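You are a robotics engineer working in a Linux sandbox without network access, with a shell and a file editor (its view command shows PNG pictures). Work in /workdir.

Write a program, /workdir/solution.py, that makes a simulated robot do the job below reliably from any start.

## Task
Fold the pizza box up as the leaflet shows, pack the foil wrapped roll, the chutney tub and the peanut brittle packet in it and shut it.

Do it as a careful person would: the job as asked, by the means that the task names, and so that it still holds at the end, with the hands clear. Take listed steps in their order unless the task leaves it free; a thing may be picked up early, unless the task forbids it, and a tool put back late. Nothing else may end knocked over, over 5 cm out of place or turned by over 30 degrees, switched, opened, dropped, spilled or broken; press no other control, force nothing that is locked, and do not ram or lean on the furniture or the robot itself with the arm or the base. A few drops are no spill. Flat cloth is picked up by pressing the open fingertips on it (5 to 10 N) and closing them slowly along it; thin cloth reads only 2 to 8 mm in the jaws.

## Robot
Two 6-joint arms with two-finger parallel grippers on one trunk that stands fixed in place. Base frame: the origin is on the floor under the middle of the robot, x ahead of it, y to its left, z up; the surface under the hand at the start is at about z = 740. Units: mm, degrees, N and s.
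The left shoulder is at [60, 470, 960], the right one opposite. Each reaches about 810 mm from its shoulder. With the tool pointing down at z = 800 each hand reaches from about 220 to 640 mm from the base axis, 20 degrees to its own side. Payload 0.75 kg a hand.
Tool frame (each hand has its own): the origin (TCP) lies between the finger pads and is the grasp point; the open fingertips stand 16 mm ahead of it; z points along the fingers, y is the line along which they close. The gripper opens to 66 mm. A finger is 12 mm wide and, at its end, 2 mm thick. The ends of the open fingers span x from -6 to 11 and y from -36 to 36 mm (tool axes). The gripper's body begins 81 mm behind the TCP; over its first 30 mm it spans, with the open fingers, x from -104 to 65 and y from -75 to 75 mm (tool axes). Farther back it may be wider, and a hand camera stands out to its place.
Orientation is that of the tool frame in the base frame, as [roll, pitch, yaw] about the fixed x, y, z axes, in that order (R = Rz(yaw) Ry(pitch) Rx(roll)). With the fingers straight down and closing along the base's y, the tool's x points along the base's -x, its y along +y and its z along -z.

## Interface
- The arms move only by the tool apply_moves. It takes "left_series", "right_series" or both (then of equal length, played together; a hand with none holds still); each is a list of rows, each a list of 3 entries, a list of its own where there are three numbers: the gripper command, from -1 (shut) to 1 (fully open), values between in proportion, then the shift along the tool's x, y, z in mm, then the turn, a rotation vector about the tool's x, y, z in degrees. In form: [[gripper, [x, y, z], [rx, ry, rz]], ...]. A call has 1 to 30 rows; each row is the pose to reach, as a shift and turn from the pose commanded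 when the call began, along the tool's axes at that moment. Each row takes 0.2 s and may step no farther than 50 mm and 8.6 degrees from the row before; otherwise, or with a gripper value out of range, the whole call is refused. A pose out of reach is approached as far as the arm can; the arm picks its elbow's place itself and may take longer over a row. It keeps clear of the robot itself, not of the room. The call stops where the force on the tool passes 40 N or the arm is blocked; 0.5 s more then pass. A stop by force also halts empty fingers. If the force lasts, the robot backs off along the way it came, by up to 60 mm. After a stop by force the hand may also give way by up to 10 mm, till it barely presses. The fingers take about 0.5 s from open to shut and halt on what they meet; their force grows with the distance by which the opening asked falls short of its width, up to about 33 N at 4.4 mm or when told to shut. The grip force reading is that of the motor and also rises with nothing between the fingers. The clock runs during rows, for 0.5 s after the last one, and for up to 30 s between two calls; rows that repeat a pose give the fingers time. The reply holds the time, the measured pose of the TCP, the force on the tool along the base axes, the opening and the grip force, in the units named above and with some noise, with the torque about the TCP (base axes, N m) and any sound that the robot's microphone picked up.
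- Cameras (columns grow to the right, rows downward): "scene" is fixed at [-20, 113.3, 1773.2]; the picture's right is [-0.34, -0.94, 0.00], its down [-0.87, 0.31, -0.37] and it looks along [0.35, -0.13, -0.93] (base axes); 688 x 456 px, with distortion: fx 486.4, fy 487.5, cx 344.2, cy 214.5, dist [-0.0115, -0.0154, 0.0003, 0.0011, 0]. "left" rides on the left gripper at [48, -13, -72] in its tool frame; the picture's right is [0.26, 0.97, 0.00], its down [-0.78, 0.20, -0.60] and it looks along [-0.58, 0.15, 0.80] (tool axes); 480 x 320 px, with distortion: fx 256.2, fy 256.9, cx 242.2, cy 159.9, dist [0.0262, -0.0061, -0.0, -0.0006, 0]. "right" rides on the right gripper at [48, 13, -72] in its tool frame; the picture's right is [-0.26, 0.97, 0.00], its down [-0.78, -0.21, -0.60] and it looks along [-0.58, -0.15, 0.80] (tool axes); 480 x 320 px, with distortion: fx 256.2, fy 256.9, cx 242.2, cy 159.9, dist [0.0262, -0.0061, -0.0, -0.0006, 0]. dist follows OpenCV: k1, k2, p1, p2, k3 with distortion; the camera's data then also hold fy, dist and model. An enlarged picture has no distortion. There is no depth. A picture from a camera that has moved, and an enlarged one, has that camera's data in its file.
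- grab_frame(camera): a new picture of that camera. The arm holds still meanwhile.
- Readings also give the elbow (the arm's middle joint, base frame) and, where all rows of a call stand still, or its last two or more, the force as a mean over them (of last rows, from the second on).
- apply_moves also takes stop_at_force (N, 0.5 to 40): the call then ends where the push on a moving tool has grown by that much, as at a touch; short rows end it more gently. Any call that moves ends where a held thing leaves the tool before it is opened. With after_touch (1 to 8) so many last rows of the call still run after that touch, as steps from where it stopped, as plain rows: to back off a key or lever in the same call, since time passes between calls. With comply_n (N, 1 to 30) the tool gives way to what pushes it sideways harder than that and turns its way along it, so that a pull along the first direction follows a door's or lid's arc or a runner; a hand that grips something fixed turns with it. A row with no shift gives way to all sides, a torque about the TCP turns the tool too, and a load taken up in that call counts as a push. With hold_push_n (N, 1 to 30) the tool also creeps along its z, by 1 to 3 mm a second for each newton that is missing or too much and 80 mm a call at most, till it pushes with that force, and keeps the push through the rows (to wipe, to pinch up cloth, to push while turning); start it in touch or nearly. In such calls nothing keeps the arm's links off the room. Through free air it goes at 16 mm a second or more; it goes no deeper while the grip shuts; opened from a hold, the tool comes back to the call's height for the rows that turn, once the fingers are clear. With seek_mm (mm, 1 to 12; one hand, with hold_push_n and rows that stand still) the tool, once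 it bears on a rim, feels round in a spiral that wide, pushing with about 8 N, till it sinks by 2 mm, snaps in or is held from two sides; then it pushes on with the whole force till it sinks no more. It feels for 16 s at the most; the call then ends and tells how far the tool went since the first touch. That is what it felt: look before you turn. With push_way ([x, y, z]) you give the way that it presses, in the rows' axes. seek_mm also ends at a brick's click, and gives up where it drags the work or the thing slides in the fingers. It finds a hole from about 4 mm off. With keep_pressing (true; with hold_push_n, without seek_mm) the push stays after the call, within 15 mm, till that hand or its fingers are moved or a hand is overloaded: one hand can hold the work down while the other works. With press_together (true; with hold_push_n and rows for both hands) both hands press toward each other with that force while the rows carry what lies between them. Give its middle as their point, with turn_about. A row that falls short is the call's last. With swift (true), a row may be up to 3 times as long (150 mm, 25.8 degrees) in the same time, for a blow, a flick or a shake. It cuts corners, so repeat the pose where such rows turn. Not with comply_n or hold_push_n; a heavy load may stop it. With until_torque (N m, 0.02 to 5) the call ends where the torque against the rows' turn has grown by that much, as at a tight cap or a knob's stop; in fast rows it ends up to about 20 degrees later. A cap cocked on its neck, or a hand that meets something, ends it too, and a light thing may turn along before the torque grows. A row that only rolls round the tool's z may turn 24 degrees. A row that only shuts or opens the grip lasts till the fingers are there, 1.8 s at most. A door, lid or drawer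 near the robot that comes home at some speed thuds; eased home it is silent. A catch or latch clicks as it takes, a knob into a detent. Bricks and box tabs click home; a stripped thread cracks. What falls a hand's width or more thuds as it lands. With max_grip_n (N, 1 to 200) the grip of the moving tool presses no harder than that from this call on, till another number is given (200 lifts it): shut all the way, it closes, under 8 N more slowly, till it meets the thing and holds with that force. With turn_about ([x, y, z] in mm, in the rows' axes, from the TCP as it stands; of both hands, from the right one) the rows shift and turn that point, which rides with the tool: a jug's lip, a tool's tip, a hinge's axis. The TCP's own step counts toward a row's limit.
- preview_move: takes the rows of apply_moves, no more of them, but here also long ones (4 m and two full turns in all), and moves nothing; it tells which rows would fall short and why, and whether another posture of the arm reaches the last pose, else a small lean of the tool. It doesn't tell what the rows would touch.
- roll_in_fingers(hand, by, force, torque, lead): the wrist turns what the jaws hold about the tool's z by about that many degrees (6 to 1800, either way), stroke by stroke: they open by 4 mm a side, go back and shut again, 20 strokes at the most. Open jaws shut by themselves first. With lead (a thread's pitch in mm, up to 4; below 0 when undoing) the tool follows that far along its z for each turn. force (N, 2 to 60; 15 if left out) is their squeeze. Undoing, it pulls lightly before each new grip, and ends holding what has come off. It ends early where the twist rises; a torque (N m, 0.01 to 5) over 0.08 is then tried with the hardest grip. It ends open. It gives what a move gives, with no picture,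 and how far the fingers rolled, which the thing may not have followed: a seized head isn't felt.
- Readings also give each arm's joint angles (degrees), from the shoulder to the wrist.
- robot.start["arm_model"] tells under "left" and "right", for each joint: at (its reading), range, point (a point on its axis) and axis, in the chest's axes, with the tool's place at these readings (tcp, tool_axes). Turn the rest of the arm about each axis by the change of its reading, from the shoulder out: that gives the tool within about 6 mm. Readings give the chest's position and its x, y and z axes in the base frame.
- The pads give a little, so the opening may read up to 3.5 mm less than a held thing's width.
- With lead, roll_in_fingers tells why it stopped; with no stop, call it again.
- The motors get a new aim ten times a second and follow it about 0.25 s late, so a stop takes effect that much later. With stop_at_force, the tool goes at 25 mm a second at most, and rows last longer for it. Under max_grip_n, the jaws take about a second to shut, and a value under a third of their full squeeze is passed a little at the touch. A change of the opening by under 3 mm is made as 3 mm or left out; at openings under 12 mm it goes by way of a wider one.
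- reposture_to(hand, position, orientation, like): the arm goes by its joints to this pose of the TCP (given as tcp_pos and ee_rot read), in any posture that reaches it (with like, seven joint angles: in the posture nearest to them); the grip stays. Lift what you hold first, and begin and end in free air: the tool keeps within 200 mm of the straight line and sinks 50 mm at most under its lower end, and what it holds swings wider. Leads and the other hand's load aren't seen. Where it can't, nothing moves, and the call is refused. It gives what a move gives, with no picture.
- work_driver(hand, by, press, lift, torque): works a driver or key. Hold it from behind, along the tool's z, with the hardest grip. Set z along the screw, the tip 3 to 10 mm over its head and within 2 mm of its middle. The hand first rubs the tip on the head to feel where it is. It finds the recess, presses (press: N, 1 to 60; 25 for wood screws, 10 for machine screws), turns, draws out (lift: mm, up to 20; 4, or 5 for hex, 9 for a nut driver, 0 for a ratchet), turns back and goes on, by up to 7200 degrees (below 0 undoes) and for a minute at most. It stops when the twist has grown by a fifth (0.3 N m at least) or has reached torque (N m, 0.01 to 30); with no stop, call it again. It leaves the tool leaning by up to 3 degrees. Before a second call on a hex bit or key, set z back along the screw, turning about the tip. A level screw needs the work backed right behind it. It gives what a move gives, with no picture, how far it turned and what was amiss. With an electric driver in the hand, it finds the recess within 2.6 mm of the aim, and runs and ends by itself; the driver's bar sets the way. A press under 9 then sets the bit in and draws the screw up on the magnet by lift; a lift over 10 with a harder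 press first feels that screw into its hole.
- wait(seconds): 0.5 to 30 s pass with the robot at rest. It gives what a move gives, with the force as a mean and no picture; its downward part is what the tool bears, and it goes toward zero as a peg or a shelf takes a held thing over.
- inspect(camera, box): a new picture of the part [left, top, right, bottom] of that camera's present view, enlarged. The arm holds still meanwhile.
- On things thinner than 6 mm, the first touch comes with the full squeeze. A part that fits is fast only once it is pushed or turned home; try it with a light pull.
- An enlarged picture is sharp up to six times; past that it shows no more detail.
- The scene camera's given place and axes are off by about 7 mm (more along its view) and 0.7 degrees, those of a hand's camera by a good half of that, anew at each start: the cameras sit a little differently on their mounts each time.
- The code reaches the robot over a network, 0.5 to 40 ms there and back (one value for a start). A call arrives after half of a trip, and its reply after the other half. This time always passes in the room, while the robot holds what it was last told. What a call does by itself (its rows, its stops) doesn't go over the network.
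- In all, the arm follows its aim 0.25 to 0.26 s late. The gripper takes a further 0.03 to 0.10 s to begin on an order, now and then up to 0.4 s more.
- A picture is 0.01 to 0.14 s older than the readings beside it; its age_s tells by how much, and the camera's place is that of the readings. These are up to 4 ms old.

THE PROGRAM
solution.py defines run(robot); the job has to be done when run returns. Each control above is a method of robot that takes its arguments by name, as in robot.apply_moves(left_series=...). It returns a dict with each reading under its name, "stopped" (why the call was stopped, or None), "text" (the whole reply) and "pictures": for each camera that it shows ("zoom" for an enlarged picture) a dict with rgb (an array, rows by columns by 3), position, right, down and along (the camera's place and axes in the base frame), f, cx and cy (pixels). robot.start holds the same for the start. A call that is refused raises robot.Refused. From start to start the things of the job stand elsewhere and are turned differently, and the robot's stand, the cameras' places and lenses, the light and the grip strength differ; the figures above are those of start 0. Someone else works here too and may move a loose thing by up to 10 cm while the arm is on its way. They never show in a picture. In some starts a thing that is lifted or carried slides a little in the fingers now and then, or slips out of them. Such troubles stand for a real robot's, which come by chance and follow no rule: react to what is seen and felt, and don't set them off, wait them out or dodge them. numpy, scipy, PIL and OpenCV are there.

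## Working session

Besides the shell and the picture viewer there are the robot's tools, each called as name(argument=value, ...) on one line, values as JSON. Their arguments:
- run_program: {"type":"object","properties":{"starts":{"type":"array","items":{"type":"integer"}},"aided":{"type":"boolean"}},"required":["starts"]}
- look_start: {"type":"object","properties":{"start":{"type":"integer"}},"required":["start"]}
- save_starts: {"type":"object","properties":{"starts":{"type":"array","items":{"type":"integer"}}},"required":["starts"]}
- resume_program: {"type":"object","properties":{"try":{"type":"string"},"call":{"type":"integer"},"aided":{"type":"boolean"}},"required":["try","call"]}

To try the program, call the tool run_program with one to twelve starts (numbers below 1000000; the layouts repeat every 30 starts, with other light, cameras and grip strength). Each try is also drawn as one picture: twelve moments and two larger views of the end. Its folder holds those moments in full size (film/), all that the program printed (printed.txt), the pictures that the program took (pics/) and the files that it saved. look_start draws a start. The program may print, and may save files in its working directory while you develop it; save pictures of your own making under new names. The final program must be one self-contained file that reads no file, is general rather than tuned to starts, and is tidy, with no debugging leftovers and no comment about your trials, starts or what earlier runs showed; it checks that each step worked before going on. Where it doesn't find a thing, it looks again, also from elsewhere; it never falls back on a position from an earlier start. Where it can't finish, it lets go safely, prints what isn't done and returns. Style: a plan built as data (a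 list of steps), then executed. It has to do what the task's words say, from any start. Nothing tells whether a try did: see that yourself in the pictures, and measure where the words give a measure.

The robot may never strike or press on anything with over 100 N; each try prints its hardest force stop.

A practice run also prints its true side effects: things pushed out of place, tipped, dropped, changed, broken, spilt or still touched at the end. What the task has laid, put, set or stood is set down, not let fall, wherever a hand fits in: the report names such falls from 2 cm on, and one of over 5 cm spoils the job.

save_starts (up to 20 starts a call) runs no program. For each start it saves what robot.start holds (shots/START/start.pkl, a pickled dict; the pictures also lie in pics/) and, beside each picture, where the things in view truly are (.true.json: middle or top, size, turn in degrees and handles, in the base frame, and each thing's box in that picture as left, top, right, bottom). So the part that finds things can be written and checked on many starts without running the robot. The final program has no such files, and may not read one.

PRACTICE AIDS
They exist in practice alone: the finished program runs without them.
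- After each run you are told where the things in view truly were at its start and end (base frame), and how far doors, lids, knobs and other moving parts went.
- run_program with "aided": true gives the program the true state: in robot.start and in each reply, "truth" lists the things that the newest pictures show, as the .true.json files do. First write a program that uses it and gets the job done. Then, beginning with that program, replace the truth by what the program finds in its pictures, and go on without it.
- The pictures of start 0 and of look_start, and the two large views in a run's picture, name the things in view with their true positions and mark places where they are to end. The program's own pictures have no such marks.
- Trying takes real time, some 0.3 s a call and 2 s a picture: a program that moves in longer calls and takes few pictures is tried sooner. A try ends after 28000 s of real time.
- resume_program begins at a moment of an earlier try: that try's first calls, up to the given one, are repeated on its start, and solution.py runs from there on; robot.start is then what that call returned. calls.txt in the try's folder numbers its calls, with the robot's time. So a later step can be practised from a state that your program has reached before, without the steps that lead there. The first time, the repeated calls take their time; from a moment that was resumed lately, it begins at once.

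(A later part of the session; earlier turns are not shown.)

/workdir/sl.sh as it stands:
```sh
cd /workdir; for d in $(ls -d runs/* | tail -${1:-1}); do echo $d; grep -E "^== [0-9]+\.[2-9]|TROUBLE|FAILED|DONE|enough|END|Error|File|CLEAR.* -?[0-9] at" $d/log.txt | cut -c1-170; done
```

run_program(starts=[74,64,65,89,71,75,78,81,88,60,61,62], aided=true)

```text
start 74: the program ran to its end; ended at 1578 s after 723 calls; force stops 0; side effects: none; picture: runs/101_start74/film.png
truly, at the start (base frame, mm): pizza box middle [409.0, -250.0, 741.0], turned -150.0 degrees; foil wrapped roll middle [494.0, 48.0, 752.0], turned -174.0 degrees; pizza box inside top [410.0, -251.0, 743.0], turned -150.0 degrees; chutney tub middle [293.0, -22.0, 752.0], turned 48.0 degrees; peanut brittle packet middle [476.0, 177.0, 749.0], turned -72.0 degrees; pizza box front wall middle [354.0, -152.0, 741.0], turned to -0.0 degrees (shut 90.0, open 0.0); pizza box wall top middle [340.0, -127.0, 741.0], turned to -0.0 degrees (shut 90.0, open 0.0); pizza box inner wall middle [325.0, -102.0, 741.0], turned to -0.0 degrees (shut 90.0, open 0.0); pizza box right front ear middle [261.0, -205.0, 741.0], turned to -0.0 degrees (shut 90.0, open 0.0); pizza box right side middle [316.0, -303.0, 741.0], turned to -0.0 degrees (shut 90.0, open 0.0); pizza box left front ear middle [447.0, -99.0, 741.0], turned to -0.0 degrees (shut 90.0, open 0.0); pizza box left side middle [503.0, -197.0, 741.0], turned to -0.0 degrees (shut 90.0, open 0.0); pizza box back wall middle [465.0, -347.0, 741.0], turned to -0.0 degrees (shut 90.0, open 0.0); pizza box right back ear middle [372.0, -400.0, 741.0], turned to 0.0 degrees (shut 90.0, open 0.0); pizza box left back ear middle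 [558.0, -294.0, 741.0], turned to 0.0 degrees (shut 90.0, open 0.0); leaflet middle [712.0, -281.0, 873.0], turned -74.0 degrees
truly, at the end (base frame, mm): pizza box middle [375.0, -62.0, 742.0], turned 179.0 degrees; foil wrapped roll middle [360.0, 214.0, 752.0], turned -175.0 degrees; pizza box inside top [375.0, -64.0, 743.0], turned 179.0 degrees; chutney tub middle [297.0, 295.0, 752.0], turned 47.0 degrees; peanut brittle packet middle [473.0, 211.0, 749.0], turned 178.0 degrees; pizza box lid flap middle [371.0, -384.0, 742.0], turned to 0.0 degrees (shut 90.0, open 0.0); pizza box right lid wing middle [275.0, -284.0, 742.0], turned to 0.3 degrees (shut 90.0, open 0.0); pizza box lid middle [372.0, -281.0, 741.0], turned to 0.0 degrees (shut 90.0, open 0.0); pizza box left lid wing middle [469.0, -286.0, 742.0], turned to 0.1 degrees (shut 90.0, open 0.0)
truly, parts that move: pizza box front wall turns from 90 (shut) to 0 (open) degrees: -0 at the start, -0.2 to 90.7 on the way, 89.5 at the end; pizza box wall top turns from 90 (shut) to 0 (open) degrees: -0 at the start, -0.5 to 95 on the way, 93 at the end; pizza box inner wall turns from 90 (shut) to 0 (open) degrees: -0 at the start, -0 to 144 on the way, 86.2 at the end; pizza box right front ear turns from 90 (shut) to 0 (open) degrees: -0 at the start, -14.1 to 144.8 on the way, 89.6 at the end; pizza box right side turns from 90 (shut) to 0 (open) degrees: -0 at the start, -0 to 141.4 on the way, 91.4 at the end; pizza box left front ear turns from 90 (shut) to 0 (open) degrees: -0 at the start, -18.4 to 143.7 on the way, 89.6 at the end; pizza box left side turns from 90 (shut) to 0 (open) degrees: -0 at the start, -0 to 142.9 on the way, 91.3 at the end; pizza box back wall turns from 90 (shut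) to 0 (open) degrees: -0 at the start, -1.2 to 1.2 on the way, -0.1 at the end
FAILED fold the inner wall down into its slots

start 64: the program ran to its end; ended at 1949 s after 869 calls; force stops 0; side effects: none; picture: runs/101_start64/film.png
truly, at the start (base frame, mm): pizza box middle [395.0, -26.0, 741.0], turned -158.0 degrees; foil wrapped roll middle [476.0, 176.0, 752.0], turned 156.0 degrees; pizza box inside top [396.0, -27.0, 743.0], turned -158.0 degrees; chutney tub middle [561.0, 263.0, 752.0], turned -104.0 degrees; peanut brittle packet middle [408.0, 331.0, 749.0], turned -124.0 degrees; pizza box right side middle [296.0, -65.0, 741.0], turned to -0.0 degrees (shut 90.0, open 0.0); pizza box right front ear middle [254.0, 39.0, 741.0], turned to -0.0 degrees (shut 90.0, open 0.0); pizza box front wall middle [354.0, 78.0, 741.0], turned to -0.0 degrees (shut 90.0, open 0.0); pizza box right back ear middle [337.0, -169.0, 741.0], turned to 0.0 degrees (shut 90.0, open 0.0); pizza box back wall middle [437.0, -130.0, 741.0], turned to -0.0 degrees (shut 90.0, open 0.0); pizza box wall top middle [343.0, 105.0, 741.0], turned to -0.0 degrees (shut 90.0, open 0.0); pizza box left side middle [495.0, 14.0, 741.0], turned to -0.0 degrees (shut 90.0, open 0.0); pizza box inner wall middle [332.0, 132.0, 741.0], turned to -0.0 degrees (shut 90.0, open 0.0); pizza box left front ear middle [453.0, 118.0, 741.0], turned to -0.0 degrees (shut 90.0, open 0.0); pizza box left back ear middle [536.0, -90.0, 741.0], turned to 0.0 degrees (shut 90.0, open 0.0); pizza box lid middle [476.0, -230.0, 741.0], turned to 0.0 degrees (shut 90.0, open 0.0)
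truly, at the end (base frame, mm): pizza box middle [367.0, 51.0, 741.0], turned 179.0 degrees; pizza box wall top middle [368.0, 134.0, 792.0], turned to 91.1 degrees (shut 90.0, open 0.0); pizza box right front ear middle [316.0, 135.0, 767.0], turned to 89.6 degrees (shut 90.0, open 0.0); pizza box front wall middle [368.0, 138.0, 767.0], turned to 89.5 degrees (shut 90.0, open 0.0); pizza box inner wall middle [368.0, 131.0, 767.0], turned to 89.4 degrees (shut 90.0, open 0.0); pizza box lid flap middle [368.0, 127.0, 771.0], turned to 85.8 degrees (shut 90.0, open 0.0)
truly, parts that move: pizza box right side turns from 90 (shut) to 0 (open) degrees: -0 at the start, -0 to 140.8 on the way, 89.3 at the end; pizza box right front ear turns from 90 (shut) to 0 (open) degrees: -0 at the start, -13 to 145.1 on the way, 89.6 at the end; pizza box front wall turns from 90 (shut) to 0 (open) degrees: -0 at the start, -0.2 to 90.6 on the way, 89.5 at the end; pizza box right back ear turns from 90 (shut) to 0 (open) degrees: 0 at the start, -12.9 to 144.5 on the way, 89.7 at the end; pizza box back wall turns from 90 (shut) to 0 (open) degrees: -0 at the start, -1.4 to 90.5 on the way, 87.5 at the end; pizza box wall top turns from 90 (shut) to 0 (open) degrees: -0 at the start, -0.7 to 92.7 on the way, 91.1 at the end; pizza box left side turns from 90 (shut) to 0 (open) degrees: -0 at the start, -0 to 143.1 on the way, 89.3 at the end; pizza box inner wall turns from 90 (shut) to 0 (open) degrees: -0 at the start, -0 to 141 on the way, 89.4 at the end

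start 65: the program ran to its end; ended at 2004 s after 905 calls; force stops 1, the hardest at 40 N; side effects: none; picture: runs/101_start65/film.png
truly, at the start (base frame, mm): pizza box middle [360.0, -133.0, 741.0], turned -157.0 degrees; foil wrapped roll middle [238.0, 164.0, 752.0], turned 86.0 degrees; pizza box inside top [361.0, -135.0, 743.0], turned -157.0 degrees; chutney tub middle [522.0, 68.0, 752.0], turned 86.0 degrees; peanut brittle packet middle [430.0, 229.0, 749.0], turned -8.0 degrees; pizza box right side middle [262.0, -176.0, 741.0], turned to -0.0 degrees (shut 90.0, open 0.0); pizza box left front ear middle [414.0, 12.0, 741.0], turned to -0.0 degrees (shut 90.0, open 0.0); pizza box inner wall middle [293.0, 22.0, 741.0], turned to -0.0 degrees (shut 90.0, open 0.0); pizza box wall top middle [305.0, -4.0, 741.0], turned to -0.0 degrees (shut 90.0, open 0.0); pizza box back wall middle [405.0, -237.0, 741.0], turned to -0.0 degrees (shut 90.0, open 0.0); pizza box right back ear middle [306.0, -278.0, 741.0], turned to 0.0 degrees (shut 90.0, open 0.0); pizza box front wall middle [316.0, -30.0, 741.0], turned to -0.0 degrees (shut 90.0, open 0.0); pizza box right front ear middle [218.0, -72.0, 741.0], turned to -0.0 degrees (shut 90.0, open 0.0); pizza box left side middle [459.0, -91.0, 741.0], turned to -0.0 degrees (shut 90.0, open 0.0); pizza box left back ear middle [503.0, -194.0, 741.0], turned to 0.0 degrees (shut 90.0, open 0.0); pizza box lid middle [447.0, -335.0, 741.0], turned to 0.0 degrees (shut 90.0, open 0.0)
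truly, at the end (base frame, mm): pizza box middle [372.0, 49.0, 741.0], turned 180.0 degrees; pizza box wall top middle [372.0, 132.0, 792.0], turned to 93.2 degrees (shut 90.0, open 0.0); pizza box front wall middle [372.0, 136.0, 767.0], turned to 89.5 degrees (shut 90.0, open 0.0)
truly, parts that move: pizza box right side turns from 90 (shut) to 0 (open) degrees: -0 at the start, -0 to 139.7 on the way, 89.6 at the end; pizza box left front ear turns from 90 (shut) to 0 (open) degrees: -0 at the start, -12.9 to 144.7 on the way, 89.6 at the end; pizza box inner wall turns from 90 (shut) to 0 (open) degrees: -0 at the start, -0 to 142.8 on the way, 87.3 at the end; pizza box wall top turns from 90 (shut) to 0 (open) degrees: -0 at the start, -0.4 to 93.5 on the way, 93.2 at the end; pizza box back wall turns from 90 (shut) to 0 (open) degrees: -0 at the start, -1.2 to 90.5 on the way, 87.7 at the end; pizza box right back ear turns from 90 (shut) to 0 (open) degrees: 0 at the start, -10.5 to 146.5 on the way, 89.4 at the end; pizza box front wall turns from 90 (shut) to 0 (open) degrees: -0 at the start, -0.2 to 90.6 on the way, 89.5 at the end; pizza box right front ear turns from 90 (shut) to 0 (open) degrees: -0 at the start, -10.5 to 144 on the way, 89.6 at the end

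start 89: the program ran to its end; ended at 1990 s after 896 calls; force stops 0; side effects: none; picture: runs/101_start89/film.png
truly, at the start (base frame, mm): pizza box middle [294.0, -30.0, 741.0], turned -149.0 degrees; foil wrapped roll middle [474.0, 162.0, 752.0], turned -54.0 degrees; pizza box inside top [295.0, -31.0, 743.0], turned -149.0 degrees; chutney tub middle [312.0, 227.0, 752.0], turned 164.0 degrees; peanut brittle packet middle [353.0, 382.0, 749.0], turned -144.0 degrees; pizza box front wall middle [237.0, 67.0, 741.0], turned to -0.0 degrees (shut 90.0, open 0.0); pizza box wall top middle [222.0, 92.0, 741.0], turned to -0.0 degrees (shut 90.0, open 0.0); pizza box left side middle [386.0, 25.0, 741.0], turned to -0.0 degrees (shut 90.0, open 0.0); pizza box left front ear middle [329.0, 121.0, 741.0], turned to -0.0 degrees (shut 90.0, open 0.0); pizza box right side middle [201.0, -84.0, 741.0], turned to -0.0 degrees (shut 90.0, open 0.0); pizza box inner wall middle [207.0, 116.0, 741.0], turned to -0.0 degrees (shut 90.0, open 0.0); pizza box back wall middle [351.0, -127.0, 741.0], turned to -0.0 degrees (shut 90.0, open 0.0); pizza box left back ear middle [443.0, -72.0, 741.0], turned to 0.0 degrees (shut 90.0, open 0.0); pizza box right back ear middle [259.0, -181.0, 741.0], turned to 0.0 degrees (shut 90.0, open 0.0); pizza box lid middle [405.0, -219.0, 741.0], turned to 0.0 degrees (shut 90.0, open 0.0); pizza box left lid wing middle [490.0, -172.0, 741.0], turned to 0.0 degrees (shut 90.0, open 0.0)
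truly, at the end (base frame, mm): pizza box middle [363.0, 43.0, 741.0], turned 179.0 degrees; pizza box wall top middle [364.0, 126.0, 793.0], turned to 90.3 degrees (shut 90.0, open 0.0); pizza box right front ear middle [312.0, 127.0, 767.0], turned to 89.6 degrees (shut 90.0, open 0.0); pizza box front wall middle [364.0, 129.0, 767.0], turned to 89.5 degrees (shut 90.0, open 0.0)
truly, parts that move: pizza box front wall turns from 90 (shut) to 0 (open) degrees: -0 at the start, -0.2 to 90.6 on the way, 89.5 at the end; pizza box wall top turns from 90 (shut) to 0 (open) degrees: -0 at the start, -0.6 to 91.1 on the way, 90.3 at the end; pizza box left side turns from 90 (shut) to 0 (open) degrees: -0 at the start, -0 to 140.5 on the way, 89.3 at the end; pizza box left front ear turns from 90 (shut) to 0 (open) degrees: -0 at the start, -12.3 to 145.4 on the way, 89.6 at the end; pizza box right side turns from 90 (shut) to 0 (open) degrees: -0 at the start, -0 to 141.2 on the way, 89.3 at the end; pizza box inner wall turns from 90 (shut) to 0 (open) degrees: -0 at the start, -0 to 142.6 on the way, 90.2 at the end; pizza box back wall turns from 90 (shut) to 0 (open) degrees: -0 at the start, -1.2 to 90.5 on the way, 88 at the end; pizza box left back ear turns from 90 (shut) to 0 (open) degrees: 0 at the start, -12.2 to 146.3 on the way, 89.5 at the end

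start 71: the program ran to its end; ended at 1884 s after 870 calls; force stops 0; side effects: none; picture: runs/101_start71/film.png
truly, at the start (base frame, mm): pizza box middle [383.0, -116.0, 741.0], turned 176.0 degrees; foil wrapped roll middle [588.0, 205.0, 752.0], turned 161.0 degrees; pizza box inside top [383.0, -118.0, 743.0], turned 176.0 degrees; chutney tub middle [416.0, 208.0, 752.0], turned -101.0 degrees; peanut brittle packet middle [579.0, 107.0, 749.0], turned 173.0 degrees; pizza box right side middle [276.0, -109.0, 741.0], turned to -0.0 degrees (shut 90.0, open 0.0); pizza box front wall middle [390.0, -4.0, 741.0], turned to -0.0 degrees (shut 90.0, open 0.0); pizza box right front ear middle [284.0, 3.0, 741.0], turned to -0.0 degrees (shut 90.0, open 0.0); pizza box back wall middle [375.0, -228.0, 741.0], turned to -0.0 degrees (shut 90.0, open 0.0); pizza box right back ear middle [269.0, -220.0, 741.0], turned to 0.0 degrees (shut 90.0, open 0.0); pizza box wall top middle [392.0, 25.0, 741.0], turned to -0.0 degrees (shut 90.0, open 0.0); pizza box left side middle [490.0, -123.0, 741.0], turned to -0.0 degrees (shut 90.0, open 0.0); pizza box inner wall middle [394.0, 53.0, 741.0], turned to -0.0 degrees (shut 90.0, open 0.0); pizza box left front ear middle [497.0, -11.0, 741.0], turned to -0.0 degrees (shut 90.0, open 0.0); pizza box left back ear middle [482.0, -235.0, 741.0], turned to 0.0 degrees (shut 90.0, open 0.0); pizza box lid middle [368.0, -335.0, 741.0], turned to 0.0 degrees (shut 90.0, open 0.0)
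truly, at the end (base frame, mm): pizza box middle [366.0, 42.0, 741.0], turned 180.0 degrees; pizza box wall top middle [366.0, 126.0, 793.0], turned to 90.1 degrees (shut 90.0, open 0.0); pizza box right front ear middle [314.0, 126.0, 767.0], turned to 89.6 degrees (shut 90.0, open 0.0); pizza box front wall middle [366.0, 129.0, 767.0], turned to 89.5 degrees (shut 90.0, open 0.0)
truly, parts that move: pizza box right side turns from 90 (shut) to 0 (open) degrees: -0 at the start, -0 to 141.1 on the way, 89.3 at the end; pizza box front wall turns from 90 (shut) to 0 (open) degrees: -0 at the start, -0.2 to 90.6 on the way, 89.5 at the end; pizza box right front ear turns from 90 (shut) to 0 (open) degrees: -0 at the start, -13.5 to 144 on the way, 89.6 at the end; pizza box back wall turns from 90 (shut) to 0 (open) degrees: -0 at the start, -1.6 to 90.5 on the way, 87.8 at the end; pizza box right back ear turns from 90 (shut) to 0 (open) degrees: 0 at the start, -13.5 to 145.9 on the way, 89.9 at the end; pizza box wall top turns from 90 (shut) to 0 (open) degrees: -0 at the start, -0.2 to 93.8 on the way, 90.1 at the end; pizza box left side turns from 90 (shut) to 0 (open) degrees: -0 at the start, -0 to 140.5 on the way, 89.3 at the end; pizza box inner wall turns from 90 (shut) to 0 (open) degrees: -0 at the start, -0 to 140.2 on the way, 90.4 at the end

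start 75: the program ran to its end; ended at 202 s after 106 calls; force stops 3, the hardest at 40 N; side effects: none; picture: runs/101_start75/film.png
truly, at the start (base frame, mm): pizza box middle [327.0, -214.0, 741.0], turned 176.0 degrees; foil wrapped roll middle [442.0, 170.0, 752.0], turned -71.0 degrees; pizza box inside top [326.0, -216.0, 743.0], turned 176.0 degrees; chutney tub middle [386.0, 30.0, 752.0], turned -7.0 degrees; peanut brittle packet middle [248.0, 192.0, 749.0], turned -26.0 degrees; pizza box left side middle [433.0, -221.0, 741.0], turned to -0.0 degrees (shut 90.0, open 0.0); pizza box inner wall middle [337.0, -45.0, 741.0], turned to -0.0 degrees (shut 90.0, open 0.0); pizza box back wall middle [319.0, -326.0, 741.0], turned to -0.0 degrees (shut 90.0, open 0.0); pizza box front wall middle [334.0, -102.0, 741.0], turned to -0.0 degrees (shut 90.0, open 0.0); pizza box left back ear middle [426.0, -333.0, 741.0], turned to 0.0 degrees (shut 90.0, open 0.0); pizza box right side middle [220.0, -207.0, 741.0], turned to -0.0 degrees (shut 90.0, open 0.0); pizza box left front ear middle [441.0, -109.0, 741.0], turned to -0.0 degrees (shut 90.0, open 0.0); pizza box wall top middle [336.0, -73.0, 741.0], turned to -0.0 degrees (shut 90.0, open 0.0); leaflet middle [626.0, -267.0, 873.0], turned -99.0 degrees; pizza box right back ear middle [213.0, -319.0, 741.0], turned to 0.0 degrees (shut 90.0, open 0.0); pizza box right front ear middle [227.0, -95.0, 741.0], turned to -0.0 degrees (shut 90.0, open 0.0)
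truly, at the end (base frame, mm): pizza box middle [335.0, -203.0, 742.0], turned 176.0 degrees; foil wrapped roll middle [444.0, 198.0, 752.0], turned 180.0 degrees; pizza box inside top [334.0, -205.0, 743.0], turned 176.0 degrees; chutney tub middle [334.0, 260.0, 752.0], turned 38.0 degrees; peanut brittle packet middle [272.0, 328.0, 749.0], turned 42.0 degrees; pizza box lid flap middle [312.0, -524.0, 741.0], turned to 0.0 degrees (shut 90.0, open 0.0); pizza box right lid wing middle [222.0, -418.0, 742.0], turned to 0.1 degrees (shut 90.0, open 0.0); pizza box lid middle [319.0, -422.0, 741.0], turned to 0.0 degrees (shut 90.0, open 0.0); pizza box left lid wing middle [415.0, -432.0, 742.0], turned to 0.0 degrees (shut 90.0, open 0.0); pizza box back wall middle [327.0, -315.0, 742.0], turned to -0.0 degrees (shut 90.0, open 0.0); pizza box right back ear middle [220.0, -307.0, 742.0], turned to 0.2 degrees (shut 90.0, open 0.0); pizza box left back ear middle [433.0, -322.0, 742.0], turned to 0.2 degrees (shut 90.0, open 0.0); pizza box right side middle [228.0, -196.0, 742.0], turned to 0.1 degrees (shut 90.0, open 0.0)
truly, parts that move: pizza box left side turns from 90 (shut) to 0 (open) degrees: -0 at the start, -0 to 0.3 on the way, 0.3 at the end; pizza box inner wall turns from 90 (shut) to 0 (open) degrees: -0 at the start, -0 to -0 on the way, -0 at the end; pizza box back wall turns from 90 (shut) to 0 (open) degrees: -0 at the start, -0 to 0.1 on the way, -0 at the end; pizza box front wall turns from 90 (shut) to 0 (open) degrees: -0 at the start, -0 to 0.1 on the way, 0 at the end; pizza box left back ear turns from 90 (shut) to 0 (open) degrees: 0 at the start, 0 to 0.2 on the way, 0.2 at the end; pizza box right side turns from 90 (shut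) to 0 (open) degrees: -0 at the start, -0 to 0.1 on the way, 0.1 at the end; pizza box left front ear turns from 90 (shut) to 0 (open) degrees: -0 at the start, -0 to -0 on the way, 0 at the end; pizza box wall top turns from 90 (shut) to 0 (open) degrees: -0 at the start, -0 to -0 on the way, -0 at the end
FAILED slide the blank into place

start 78: the program ran to its end; ended at 2209 s after 1076 calls; force stops 0; side effects: none; picture: runs/101_start78/film.png
truly, at the start (base frame, mm): pizza box middle [249.0, -238.0, 741.0], turned 170.0 degrees; foil wrapped roll middle [535.0, 38.0, 752.0], turned 145.0 degrees; pizza box inside top [249.0, -240.0, 743.0], turned 170.0 degrees; chutney tub middle [449.0, -65.0, 752.0], turned -12.0 degrees; peanut brittle packet middle [262.0, 76.0, 749.0], turned -91.0 degrees; pizza box left side middle [354.0, -257.0, 741.0], turned to -0.0 degrees (shut 90.0, open 0.0); pizza box left back ear middle [335.0, -367.0, 741.0], turned to 0.0 degrees (shut 90.0, open 0.0); pizza box left front ear middle [374.0, -146.0, 741.0], turned to -0.0 degrees (shut 90.0, open 0.0); pizza box back wall middle [229.0, -349.0, 741.0], turned to -0.0 degrees (shut 90.0, open 0.0); pizza box left lid wing middle [305.0, -474.0, 741.0], turned to 0.0 degrees (shut 90.0, open 0.0); pizza box front wall middle [269.0, -128.0, 741.0], turned to -0.0 degrees (shut 90.0, open 0.0); leaflet middle [661.0, -312.0, 873.0], turned -73.0 degrees; pizza box inner wall middle [279.0, -71.0, 741.0], turned to -0.0 degrees (shut 90.0, open 0.0); pizza box wall top middle [274.0, -99.0, 741.0], turned to -0.0 degrees (shut 90.0, open 0.0); pizza box lid middle [211.0, -454.0, 741.0], turned to 0.0 degrees (shut 90.0, open 0.0); pizza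 box lid flap middle [193.0, -555.0, 741.0], turned to 0.0 degrees (shut 90.0, open 0.0)
truly, at the end (base frame, mm): pizza box middle [341.0, 62.0, 742.0], turned 178.0 degrees; foil wrapped roll middle [532.0, 213.0, 752.0], turned -180.0 degrees; pizza box inside top [341.0, 61.0, 743.0], turned 178.0 degrees; chutney tub middle [413.0, 221.0, 752.0], turned -41.0 degrees; peanut brittle packet middle [269.0, 215.0, 749.0], turned -179.0 degrees; pizza box lid flap middle [328.0, -259.0, 742.0], turned to 0.4 degrees (shut 90.0, open 0.0); pizza box wall top middle [345.0, 146.0, 793.0], turned to 77.7 degrees (shut 90.0, open 0.0); pizza box right front ear middle [292.0, 148.0, 768.0], turned to 89.6 degrees (shut 90.0, open 0.0); pizza box front wall middle [345.0, 149.0, 767.0], turned to 89.6 degrees (shut 90.0, open 0.0); pizza box inner wall middle [344.0, 142.0, 769.0], turned to 101.3 degrees (shut 90.0, open 0.0); pizza box left front ear middle [397.0, 143.0, 768.0], turned to 89.6 degrees (shut 90.0, open 0.0)
truly, parts that move: pizza box left side turns from 90 (shut) to 0 (open) degrees: -0 at the start, -0 to 140.2 on the way, 88.6 at the end; pizza box left back ear turns from 90 (shut) to 0 (open) degrees: 0 at the start, -11.6 to 145.6 on the way, 78.1 at the end; pizza box left front ear turns from 90 (shut) to 0 (open) degrees: -0 at the start, -11.6 to 145.9 on the way, 89.6 at the end; pizza box back wall turns from 90 (shut) to 0 (open) degrees: -0 at the start, -1.2 to 0.9 on the way, -0.1 at the end; pizza box left lid wing turns from 90 (shut) to 0 (open) degrees: 0 at the start, 0 to 0.6 on the way, 0.1 at the end; pizza box front wall turns from 90 (shut) to 0 (open) degrees: -0 at the start, -0.2 to 90.6 on the way, 89.6 at the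 end; pizza box inner wall turns from 90 (shut) to 0 (open) degrees: -0 at the start, -0 to 141.4 on the way, 101.3 at the end; pizza box wall top turns from 90 (shut) to 0 (open) degrees: -0 at the start, -0.6 to 90.3 on the way, 77.7 at the end
FAILED fold the far wing in

start 81: the program ran to its end; ended at 1811 s after 812 calls; force stops 0; side effects: none; picture: runs/101_start81/film.png
truly, at the start (base frame, mm): pizza box middle [455.0, -211.0, 741.0], turned 150.0 degrees; foil wrapped roll middle [615.0, 104.0, 752.0], turned -63.0 degrees; pizza box inside top [454.0, -213.0, 743.0], turned 150.0 degrees; chutney tub middle [504.0, 83.0, 752.0], turned 119.0 degrees; peanut brittle packet middle [387.0, 126.0, 749.0], turned -120.0 degrees; pizza box right side middle [362.0, -157.0, 741.0], turned to -0.0 degrees (shut 90.0, open 0.0); pizza box right back ear middle [306.0, -254.0, 741.0], turned to 0.0 degrees (shut 90.0, open 0.0); pizza box back wall middle [398.0, -308.0, 741.0], turned to -0.0 degrees (shut 90.0, open 0.0); pizza box right front ear middle [419.0, -60.0, 741.0], turned to -0.0 degrees (shut 90.0, open 0.0); pizza box front wall middle [511.0, -114.0, 741.0], turned to -0.0 degrees (shut 90.0, open 0.0); pizza box right lid wing middle [259.0, -355.0, 741.0], turned to 0.0 degrees (shut 90.0, open 0.0); pizza box left side middle [547.0, -265.0, 741.0], turned to -0.0 degrees (shut 90.0, open 0.0); pizza box lid middle [344.0, -401.0, 741.0], turned to 0.0 degrees (shut 90.0, open 0.0); pizza box left back ear middle [491.0, -362.0, 741.0], turned to 0.0 degrees (shut 90.0, open 0.0); pizza box wall top middle [526.0, -89.0, 741.0], turned to -0.0 degrees (shut 90.0, open 0.0); pizza box inner wall middle [540.0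, -65.0, 741.0], turned to -0.0 degrees (shut 90.0, open 0.0)
truly, at the end (base frame, mm): pizza box middle [374.0, 49.0, 741.0], turned -180.0 degrees; pizza box wall top middle [374.0, 132.0, 792.0], turned to 92.3 degrees (shut 90.0, open 0.0); pizza box right front ear middle [321.0, 132.0, 767.0], turned to 89.6 degrees (shut 90.0, open 0.0); pizza box front wall middle [374.0, 135.0, 767.0], turned to 89.5 degrees (shut 90.0, open 0.0); pizza box inner wall middle [374.0, 129.0, 767.0], turned to 88.2 degrees (shut 90.0, open 0.0)
truly, parts that move: pizza box right side turns from 90 (shut) to 0 (open) degrees: -0 at the start, -0 to 139.7 on the way, 89.5 at the end; pizza box right back ear turns from 90 (shut) to 0 (open) degrees: 0 at the start, -10.6 to 146.7 on the way, 89.4 at the end; pizza box back wall turns from 90 (shut) to 0 (open) degrees: -0 at the start, -1.2 to 90.5 on the way, 87.6 at the end; pizza box right front ear turns from 90 (shut) to 0 (open) degrees: -0 at the start, -10.6 to 141.7 on the way, 89.6 at the end; pizza box front wall turns from 90 (shut) to 0 (open) degrees: -0 at the start, -0.2 to 90.6 on the way, 89.5 at the end; pizza box right lid wing turns from 90 (shut) to 0 (open) degrees: 0 at the start, 0 to 156.6 on the way, 90 at the end; pizza box left side turns from 90 (shut) to 0 (open) degrees: -0 at the start, -0 to 141 on the way, 89.5 at the end; pizza box lid turns from 90 (shut) to 0 (open) degrees: 0 at the start, -0.3 to 92.3 on the way, 92.3 at the end

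start 88: the program ran to its end; ended at 1810 s after 842 calls; force stops 0; side effects: none; picture: runs/101_start88/film.png
truly, at the start (base frame, mm): pizza box middle [367.0, -97.0, 741.0], turned -177.0 degrees; foil wrapped roll middle [512.0, 101.0, 752.0], turned -179.0 degrees; pizza box inside top [367.0, -98.0, 743.0], turned -177.0 degrees; chutney tub middle [312.0, 159.0, 752.0], turned 116.0 degrees; peanut brittle packet middle [435.0, 197.0, 749.0], turned -161.0 degrees; pizza box right side middle [260.0, -103.0, 741.0], turned to -0.0 degrees (shut 90.0, open 0.0); pizza box back wall middle [374.0, -209.0, 741.0], turned to -0.0 degrees (shut 90.0, open 0.0); pizza box right back ear middle [267.0, -214.0, 741.0], turned to 0.0 degrees (shut 90.0, open 0.0); pizza box inner wall middle [357.0, 73.0, 741.0], turned to -0.0 degrees (shut 90.0, open 0.0); pizza box front wall middle [361.0, 15.0, 741.0], turned to -0.0 degrees (shut 90.0, open 0.0); pizza box left side middle [474.0, -91.0, 741.0], turned to -0.0 degrees (shut 90.0, open 0.0); pizza box right front ear middle [254.0, 9.0, 741.0], turned to -0.0 degrees (shut 90.0, open 0.0); pizza box wall top middle [359.0, 44.0, 741.0], turned to -0.0 degrees (shut 90.0, open 0.0); pizza box left back ear middle [480.0, -202.0, 741.0], turned to 0.0 degrees (shut 90.0, open 0.0); pizza box lid middle [380.0, -316.0, 741.0], turned to 0.0 degrees (shut 90.0, open 0.0); pizza box left front ear middle [467.0, 22.0, 741.0], turned to -0.0 degrees (shut 90.0, open 0.0)
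truly, at the end (base frame, mm): pizza box middle [371.0, 42.0, 741.0], turned 179.0 degrees; pizza box wall top middle [372.0, 126.0, 792.0], turned to 92.0 degrees (shut 90.0, open 0.0); pizza box right front ear middle [320.0, 126.0, 767.0], turned to 89.6 degrees (shut 90.0, open 0.0); pizza box front wall middle [372.0, 129.0, 767.0], turned to 89.5 degrees (shut 90.0, open 0.0)
truly, parts that move: pizza box right side turns from 90 (shut) to 0 (open) degrees: -0 at the start, -0 to 141.1 on the way, 89.5 at the end; pizza box back wall turns from 90 (shut) to 0 (open) degrees: -0 at the start, -1.1 to 90.5 on the way, 88.4 at the end; pizza box right back ear turns from 90 (shut) to 0 (open) degrees: 0 at the start, -13.5 to 144 on the way, 89.5 at the end; pizza box inner wall turns from 90 (shut) to 0 (open) degrees: -0 at the start, -0 to 142.4 on the way, 88.5 at the end; pizza box front wall turns from 90 (shut) to 0 (open) degrees: -0 at the start, -0.3 to 90.6 on the way, 89.5 at the end; pizza box left side turns from 90 (shut) to 0 (open) degrees: -0 at the start, -0 to 139.1 on the way, 89.5 at the end; pizza box right front ear turns from 90 (shut) to 0 (open) degrees: -0 at the start, -13.5 to 142.6 on the way, 89.6 at the end; pizza box wall top turns from 90 (shut) to 0 (open) degrees: -0 at the start, -0.9 to 92 on the way, 92 at the end

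start 60: the program ran to its end; ended at 1793 s after 821 calls; force stops 0; side effects: none; picture: runs/101_start60/film.png
truly, at the start (base frame, mm): pizza box middle [356.0, -111.0, 741.0], turned -177.0 degrees; foil wrapped roll middle [491.0, 125.0, 752.0], turned 137.0 degrees; pizza box inside top [356.0, -113.0, 743.0], turned -177.0 degrees; chutney tub middle [352.0, 148.0, 752.0], turned 148.0 degrees; peanut brittle packet middle [301.0, 288.0, 749.0], turned 51.0 degrees; pizza box right side middle [249.0, -116.0, 741.0], turned to -0.0 degrees (shut 90.0, open 0.0); pizza box front wall middle [350.0, 1.0, 741.0], turned to -0.0 degrees (shut 90.0, open 0.0); pizza box left side middle [463.0, -105.0, 741.0], turned to -0.0 degrees (shut 90.0, open 0.0); pizza box back wall middle [362.0, -223.0, 741.0], turned to -0.0 degrees (shut 90.0, open 0.0); pizza box wall top middle [349.0, 30.0, 741.0], turned to -0.0 degrees (shut 90.0, open 0.0); pizza box right front ear middle [243.0, -4.0, 741.0], turned to -0.0 degrees (shut 90.0, open 0.0); pizza box left front ear middle [457.0, 7.0, 741.0], turned to -0.0 degrees (shut 90.0, open 0.0); pizza box right back ear middle [255.0, -228.0, 741.0], turned to 0.0 degrees (shut 90.0, open 0.0); pizza box inner wall middle [347.0, 58.0, 741.0], turned to -0.0 degrees (shut 90.0, open 0.0); pizza box left back ear middle [469.0, -217.0, 741.0], turned to 0.0 degrees (shut 90.0, open 0.0); pizza box lid middle [367.0, -330.0, 741.0], turned to 0.0 degrees (shut 90.0, open 0.0)
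truly, at the end (base frame, mm): pizza box middle [381.0, 48.0, 741.0], turned -180.0 degrees; pizza box wall top middle [380.0, 131.0, 792.0], turned to 92.4 degrees (shut 90.0, open 0.0); pizza box right front ear middle [328.0, 131.0, 767.0], turned to 89.6 degrees (shut 90.0, open 0.0)
truly, parts that move: pizza box right side turns from 90 (shut) to 0 (open) degrees: -0 at the start, -0 to 142.2 on the way, 89.5 at the end; pizza box front wall turns from 90 (shut) to 0 (open) degrees: -0 at the start, -0.2 to 90.6 on the way, 89.5 at the end; pizza box left side turns from 90 (shut) to 0 (open) degrees: -0 at the start, -0 to 141.7 on the way, 89.5 at the end; pizza box back wall turns from 90 (shut) to 0 (open) degrees: -0 at the start, -1.2 to 90.5 on the way, 87.5 at the end; pizza box wall top turns from 90 (shut) to 0 (open) degrees: -0 at the start, -0.5 to 92.4 on the way, 92.4 at the end; pizza box right front ear turns from 90 (shut) to 0 (open) degrees: -0 at the start, -16.7 to 142.6 on the way, 89.6 at the end; pizza box left front ear turns from 90 (shut) to 0 (open) degrees: -0 at the start, -14.8 to 144.2 on the way, 89.6 at the end; pizza box right back ear turns from 90 (shut) to 0 (open) degrees: 0 at the start, -16.6 to 143.3 on the way, 89.4 at the end

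start 61: the program ran to its end; ended at 2065 s after 969 calls; force stops 0; side effects: none; picture: runs/101_start61/film.png
truly, at the start (base frame, mm): pizza box middle [364.0, -181.0, 741.0], turned 177.0 degrees; foil wrapped roll middle [472.0, 162.0, 752.0], turned -88.0 degrees; pizza box inside top [364.0, -183.0, 743.0], turned 177.0 degrees; chutney tub middle [500.0, 32.0, 752.0], turned -2.0 degrees; peanut brittle packet middle [233.0, 72.0, 749.0], turned -178.0 degrees; pizza box back wall middle [358.0, -294.0, 741.0], turned to -0.0 degrees (shut 90.0, open 0.0); pizza box right side middle [257.0, -176.0, 741.0], turned to -0.0 degrees (shut 90.0, open 0.0); pizza box left side middle [471.0, -187.0, 741.0], turned to -0.0 degrees (shut 90.0, open 0.0); pizza box right back ear middle [252.0, -288.0, 741.0], turned to 0.0 degrees (shut 90.0, open 0.0); pizza box front wall middle [369.0, -69.0, 741.0], turned to -0.0 degrees (shut 90.0, open 0.0); pizza box left back ear middle [465.0, -298.0, 741.0], turned to 0.0 degrees (shut 90.0, open 0.0); pizza box wall top middle [371.0, -40.0, 741.0], turned to -0.0 degrees (shut 90.0, open 0.0); pizza box right front ear middle [262.0, -64.0, 741.0], turned to -0.0 degrees (shut 90.0, open 0.0); pizza box left front ear middle [476.0, -74.0, 741.0], turned to -0.0 degrees (shut 90.0, open 0.0); pizza box inner wall middle [372.0, -12.0, 741.0], turned to -0.0 degrees (shut 90.0, open 0.0); pizza box lid middle [353.0, -401.0, 741.0], turned to 0.0 degrees (shut 90.0, open 0.0)
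truly, at the end (base frame, mm): pizza box middle [368.0, 50.0, 741.0], turned 180.0 degrees; foil wrapped roll middle [366.0, 11.0, 755.0], turned 179.0 degrees; chutney tub middle [300.0, 213.0, 752.0], turned -92.0 degrees; peanut brittle packet middle [277.0, 333.0, 749.0], turned -90.0 degrees; pizza box lid flap middle [367.0, -196.0, 902.0], turned to 57.3 degrees (shut 90.0, open 0.0); pizza box wall top middle [369.0, 134.0, 793.0], turned to 79.1 degrees (shut 90.0, open 0.0); pizza box front wall middle [369.0, 137.0, 767.0], turned to 89.6 degrees (shut 90.0, open 0.0); pizza box inner wall middle [369.0, 130.0, 769.0], turned to 100.0 degrees (shut 90.0, open 0.0)
truly, parts that move: pizza box back wall turns from 90 (shut) to 0 (open) degrees: -0 at the start, -1.2 to 85.5 on the way, 38.1 at the end; pizza box right side turns from 90 (shut) to 0 (open) degrees: -0 at the start, -0 to 140.4 on the way, 88.6 at the end; pizza box left side turns from 90 (shut) to 0 (open) degrees: -0 at the start, -0 to 141.6 on the way, 88.6 at the end; pizza box right back ear turns from 90 (shut) to 0 (open) degrees: 0 at the start, -12 to 145.3 on the way, 84.7 at the end; pizza box front wall turns from 90 (shut) to 0 (open) degrees: -0 at the start, -0.2 to 90.6 on the way, 89.6 at the end; pizza box left back ear turns from 90 (shut) to 0 (open) degrees: 0 at the start, -14.4 to 144.7 on the way, 84.3 at the end; pizza box wall top turns from 90 (shut) to 0 (open) degrees: -0 at the start, -0.5 to 90.9 on the way, 79.1 at the end; pizza box right front ear turns from 90 (shut) to 0 (open) degrees: -0 at the start, -12.1 to 144.7 on the way, 89.9 at the end
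FAILED pack the foil wrapped roll

start 62: the program ran to its end; ended at 1768 s after 814 calls; force stops 0; side effects: none; picture: runs/101_start62/film.png
truly, at the start (base frame, mm): pizza box middle [301.0, -276.0, 741.0], turned 173.0 degrees; foil wrapped roll middle [419.0, 8.0, 752.0], turned -118.0 degrees; pizza box inside top [301.0, -278.0, 743.0], turned 173.0 degrees; chutney tub middle [257.0, 2.0, 752.0], turned -86.0 degrees; peanut brittle packet middle [300.0, 86.0, 749.0], turned 60.0 degrees; pizza box inner wall middle [321.0, -108.0, 741.0], turned to -0.0 degrees (shut 90.0, open 0.0); pizza box wall top middle [317.0, -136.0, 741.0], turned to -0.0 degrees (shut 90.0, open 0.0); pizza box front wall middle [314.0, -165.0, 741.0], turned to -0.0 degrees (shut 90.0, open 0.0); pizza box left side middle [408.0, -289.0, 741.0], turned to -0.0 degrees (shut 90.0, open 0.0); pizza box left front ear middle [420.0, -177.0, 741.0], turned to -0.0 degrees (shut 90.0, open 0.0); pizza box right front ear middle [208.0, -152.0, 741.0], turned to -0.0 degrees (shut 90.0, open 0.0); pizza box right side middle [195.0, -264.0, 741.0], turned to -0.0 degrees (shut 90.0, open 0.0); pizza box back wall middle [288.0, -388.0, 741.0], turned to -0.0 degrees (shut 90.0, open 0.0); pizza box left back ear middle [395.0, -400.0, 741.0], turned to 0.0 degrees (shut 90.0, open 0.0); pizza box right back ear middle [182.0, -375.0, 741.0], turned to 0.0 degrees (shut 90.0, open 0.0); pizza box lid middle [276.0, -494.0, 741.0], turned to 0.0 degrees (shut 90.0, open 0.0)
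truly, at the end (base frame, mm): pizza box middle [376.0, 52.0, 741.0], turned 179.0 degrees; pizza box wall top middle [378.0, 135.0, 792.0], turned to 93.9 degrees (shut 90.0, open 0.0); pizza box front wall middle [378.0, 139.0, 767.0], turned to 89.5 degrees (shut 90.0, open 0.0); pizza box inner wall middle [378.0, 132.0, 767.0], turned to 86.5 degrees (shut 90.0, open 0.0); pizza box lid flap middle [378.0, 128.0, 772.0], turned to 86.2 degrees (shut 90.0, open 0.0)
truly, parts that move: pizza box inner wall turns from 90 (shut) to 0 (open) degrees: -0 at the start, -0 to 139.5 on the way, 86.5 at the end; pizza box wall top turns from 90 (shut) to 0 (open) degrees: -0 at the start, -0.5 to 94 on the way, 93.9 at the end; pizza box front wall turns from 90 (shut) to 0 (open) degrees: -0 at the start, -0.2 to 90.6 on the way, 89.5 at the end; pizza box left side turns from 90 (shut) to 0 (open) degrees: -0 at the start, -0 to 142 on the way, 89.7 at the end; pizza box left front ear turns from 90 (shut) to 0 (open) degrees: -0 at the start, -15.8 to 144.8 on the way, 89.6 at the end; pizza box right front ear turns from 90 (shut) to 0 (open) degrees: -0 at the start, -8.3 to 142.8 on the way, 89.6 at the end; pizza box right side turns from 90 (shut) to 0 (open) degrees: -0 at the start, -0 to 138.6 on the way, 89.7 at the end; pizza box back wall turns from 90 (shut) to 0 (open) degrees: -0 at the start, -1.5 to 90.5 on the way, 88.4 at the end
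```

```bash
cd /workdir; sh sl.sh 12
```

```text
runs/101_start60
DONE call 821
END sim 1793.0 real 1088 cpu 39
runs/101_start61
== 17.2 fold the near wing in (call 583, 1260s)
== 22.2 pack the foil wrapped roll (call 874, 1902s)
TROUBLE 895 the foil wrapped roll is not where it was
== 22.3 pack the foil wrapped roll (call 897, 1937s)
TROUBLE 918 the foil wrapped roll is not where it was
== 22.4 pack the foil wrapped roll (call 920, 1971s)
TROUBLE 941 the foil wrapped roll is not where it was
== 22.5 pack the foil wrapped roll (call 943, 2006s)
TROUBLE 955 there is no way to put the foil wrapped roll aside
== 22.6 pack the foil wrapped roll (call 956, 2034s)
TROUBLE 968 there is no way to put the foil wrapped roll aside
FAILED pack the foil wrapped roll there is no way to put the foil wrapped roll aside
END sim 2063.4 real 1205 cpu 49
runs/101_start62
DONE call 814
END sim 1768.4 real 1055 cpu 38
runs/101_start64
TROUBLE 108 the box does not slide into place
== 5.2 slide the blank into place (call 109, 269s)
DONE call 869
END sim 1949.2 real 1197 cpu 41
runs/101_start65
TROUBLE 38 stopped in row 4 (left hand): the held thing left the tool
== 2.2 put the foil wrapped roll out of the way (call 41, 73s)
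TROUBLE 68 the fingers missed the chutney tub
== 3.2 put the chutney tub out of the way (call 71, 129s)
TROUBLE 109 stopped in row 28 (right hand): the force on the tool passed its limit at 40 N (the readings are from after the stop)
== 5.2 slide the blank into place (call 113, 242s)
DONE call 905
END sim 2003.9 real 1237 cpu 44
runs/101_start71
DONE call 870
END sim 1884.2 real 1097 cpu 40
runs/101_start74
TROUBLE 151 the box does not slide into place
== 5.2 slide the blank into place (call 152, 351s)
   CLEAR 470 8 at 36/38
TROUBLE 486 right hand out of reach, approached as far as the arm can: row 1 (row 1: the arm would meet the other arm
   CLEAR 487 9 at 0/8
== 14.2 fold the inner wall down into its slots (call 491, 1135s)
   CLEAR 514 9 at 36/38
== 14.3 fold the inner wall down into its slots (call 573, 1291s)
   CLEAR 595 8 at 36/38
== 14.4 fold the inner wall down into its slots (call 656, 1447s)
TROUBLE 718 right hand out of reach, approached as far as the arm can: row 7 (row 7: the arm would meet the other arm
FAILED fold the inner wall down into its slots right hand out of reach, approached as far as the arm can: row 7 (row 7: the arm would meet the other arm
END sim 1577.7 real 1038 cpu 33
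runs/101_start75
TROUBLE 87 stopped in row 8 (right hand): the force on the tool passed its limit at 40 N (the readings are from after the stop)
== 5.2 slide the blank into place (call 90, 161s)
TROUBLE 95 stopped in row 8 (right hand): the force on the tool passed its limit at 40 N (the readings are from after the stop)
== 5.3 slide the blank into place (call 98, 181s)
TROUBLE 103 stopped in row 8 (right hand): the force on the tool passed its limit at 40 N (the readings are from after the stop)
FAILED slide the blank into place stopped in row 8 (right hand): the force on the tool passed its limit at 40 N (the readings are from after the stop)
END sim 201.6 real 112 cpu 7
runs/101_start78
== 17.2 fold the near wing in (call 569, 1234s)
== 17.3 fold the near wing in (call 663, 1410s)
== 18.2 fold the far wing in (call 834, 1750s)
== 18.3 fold the far wing in (call 912, 1899s)
== 18.4 fold the far wing in (call 998, 2060s)
FAILED fold the far wing in it did not come out right
END sim 2209.0 real 1282 cpu 43
runs/101_start81
TROUBLE 51 stopped in row 6 (left hand): the held thing left the tool
== 4.2 put the peanut brittle packet out of the way (call 54, 91s)
== 22.2 pack the foil wrapped roll (call 674, 1551s)
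== 24.2 pack the peanut brittle packet (call 730, 1640s)
DONE call 812
END sim 1810.7 real 1095 cpu 40
runs/101_start88
TROUBLE 76 the fingers missed the peanut brittle packet
== 4.2 put the peanut brittle packet out of the way (call 80, 136s)
DONE call 842
END sim 1810.3 real 1064 cpu 39
runs/101_start89
TROUBLE 112 the box does not slide into place
== 5.2 slide the blank into place (call 113, 275s)
== 18.2 fold the far wing in (call 652, 1454s)
DONE call 896
END sim 1989.7 real 1223 cpu 42
```

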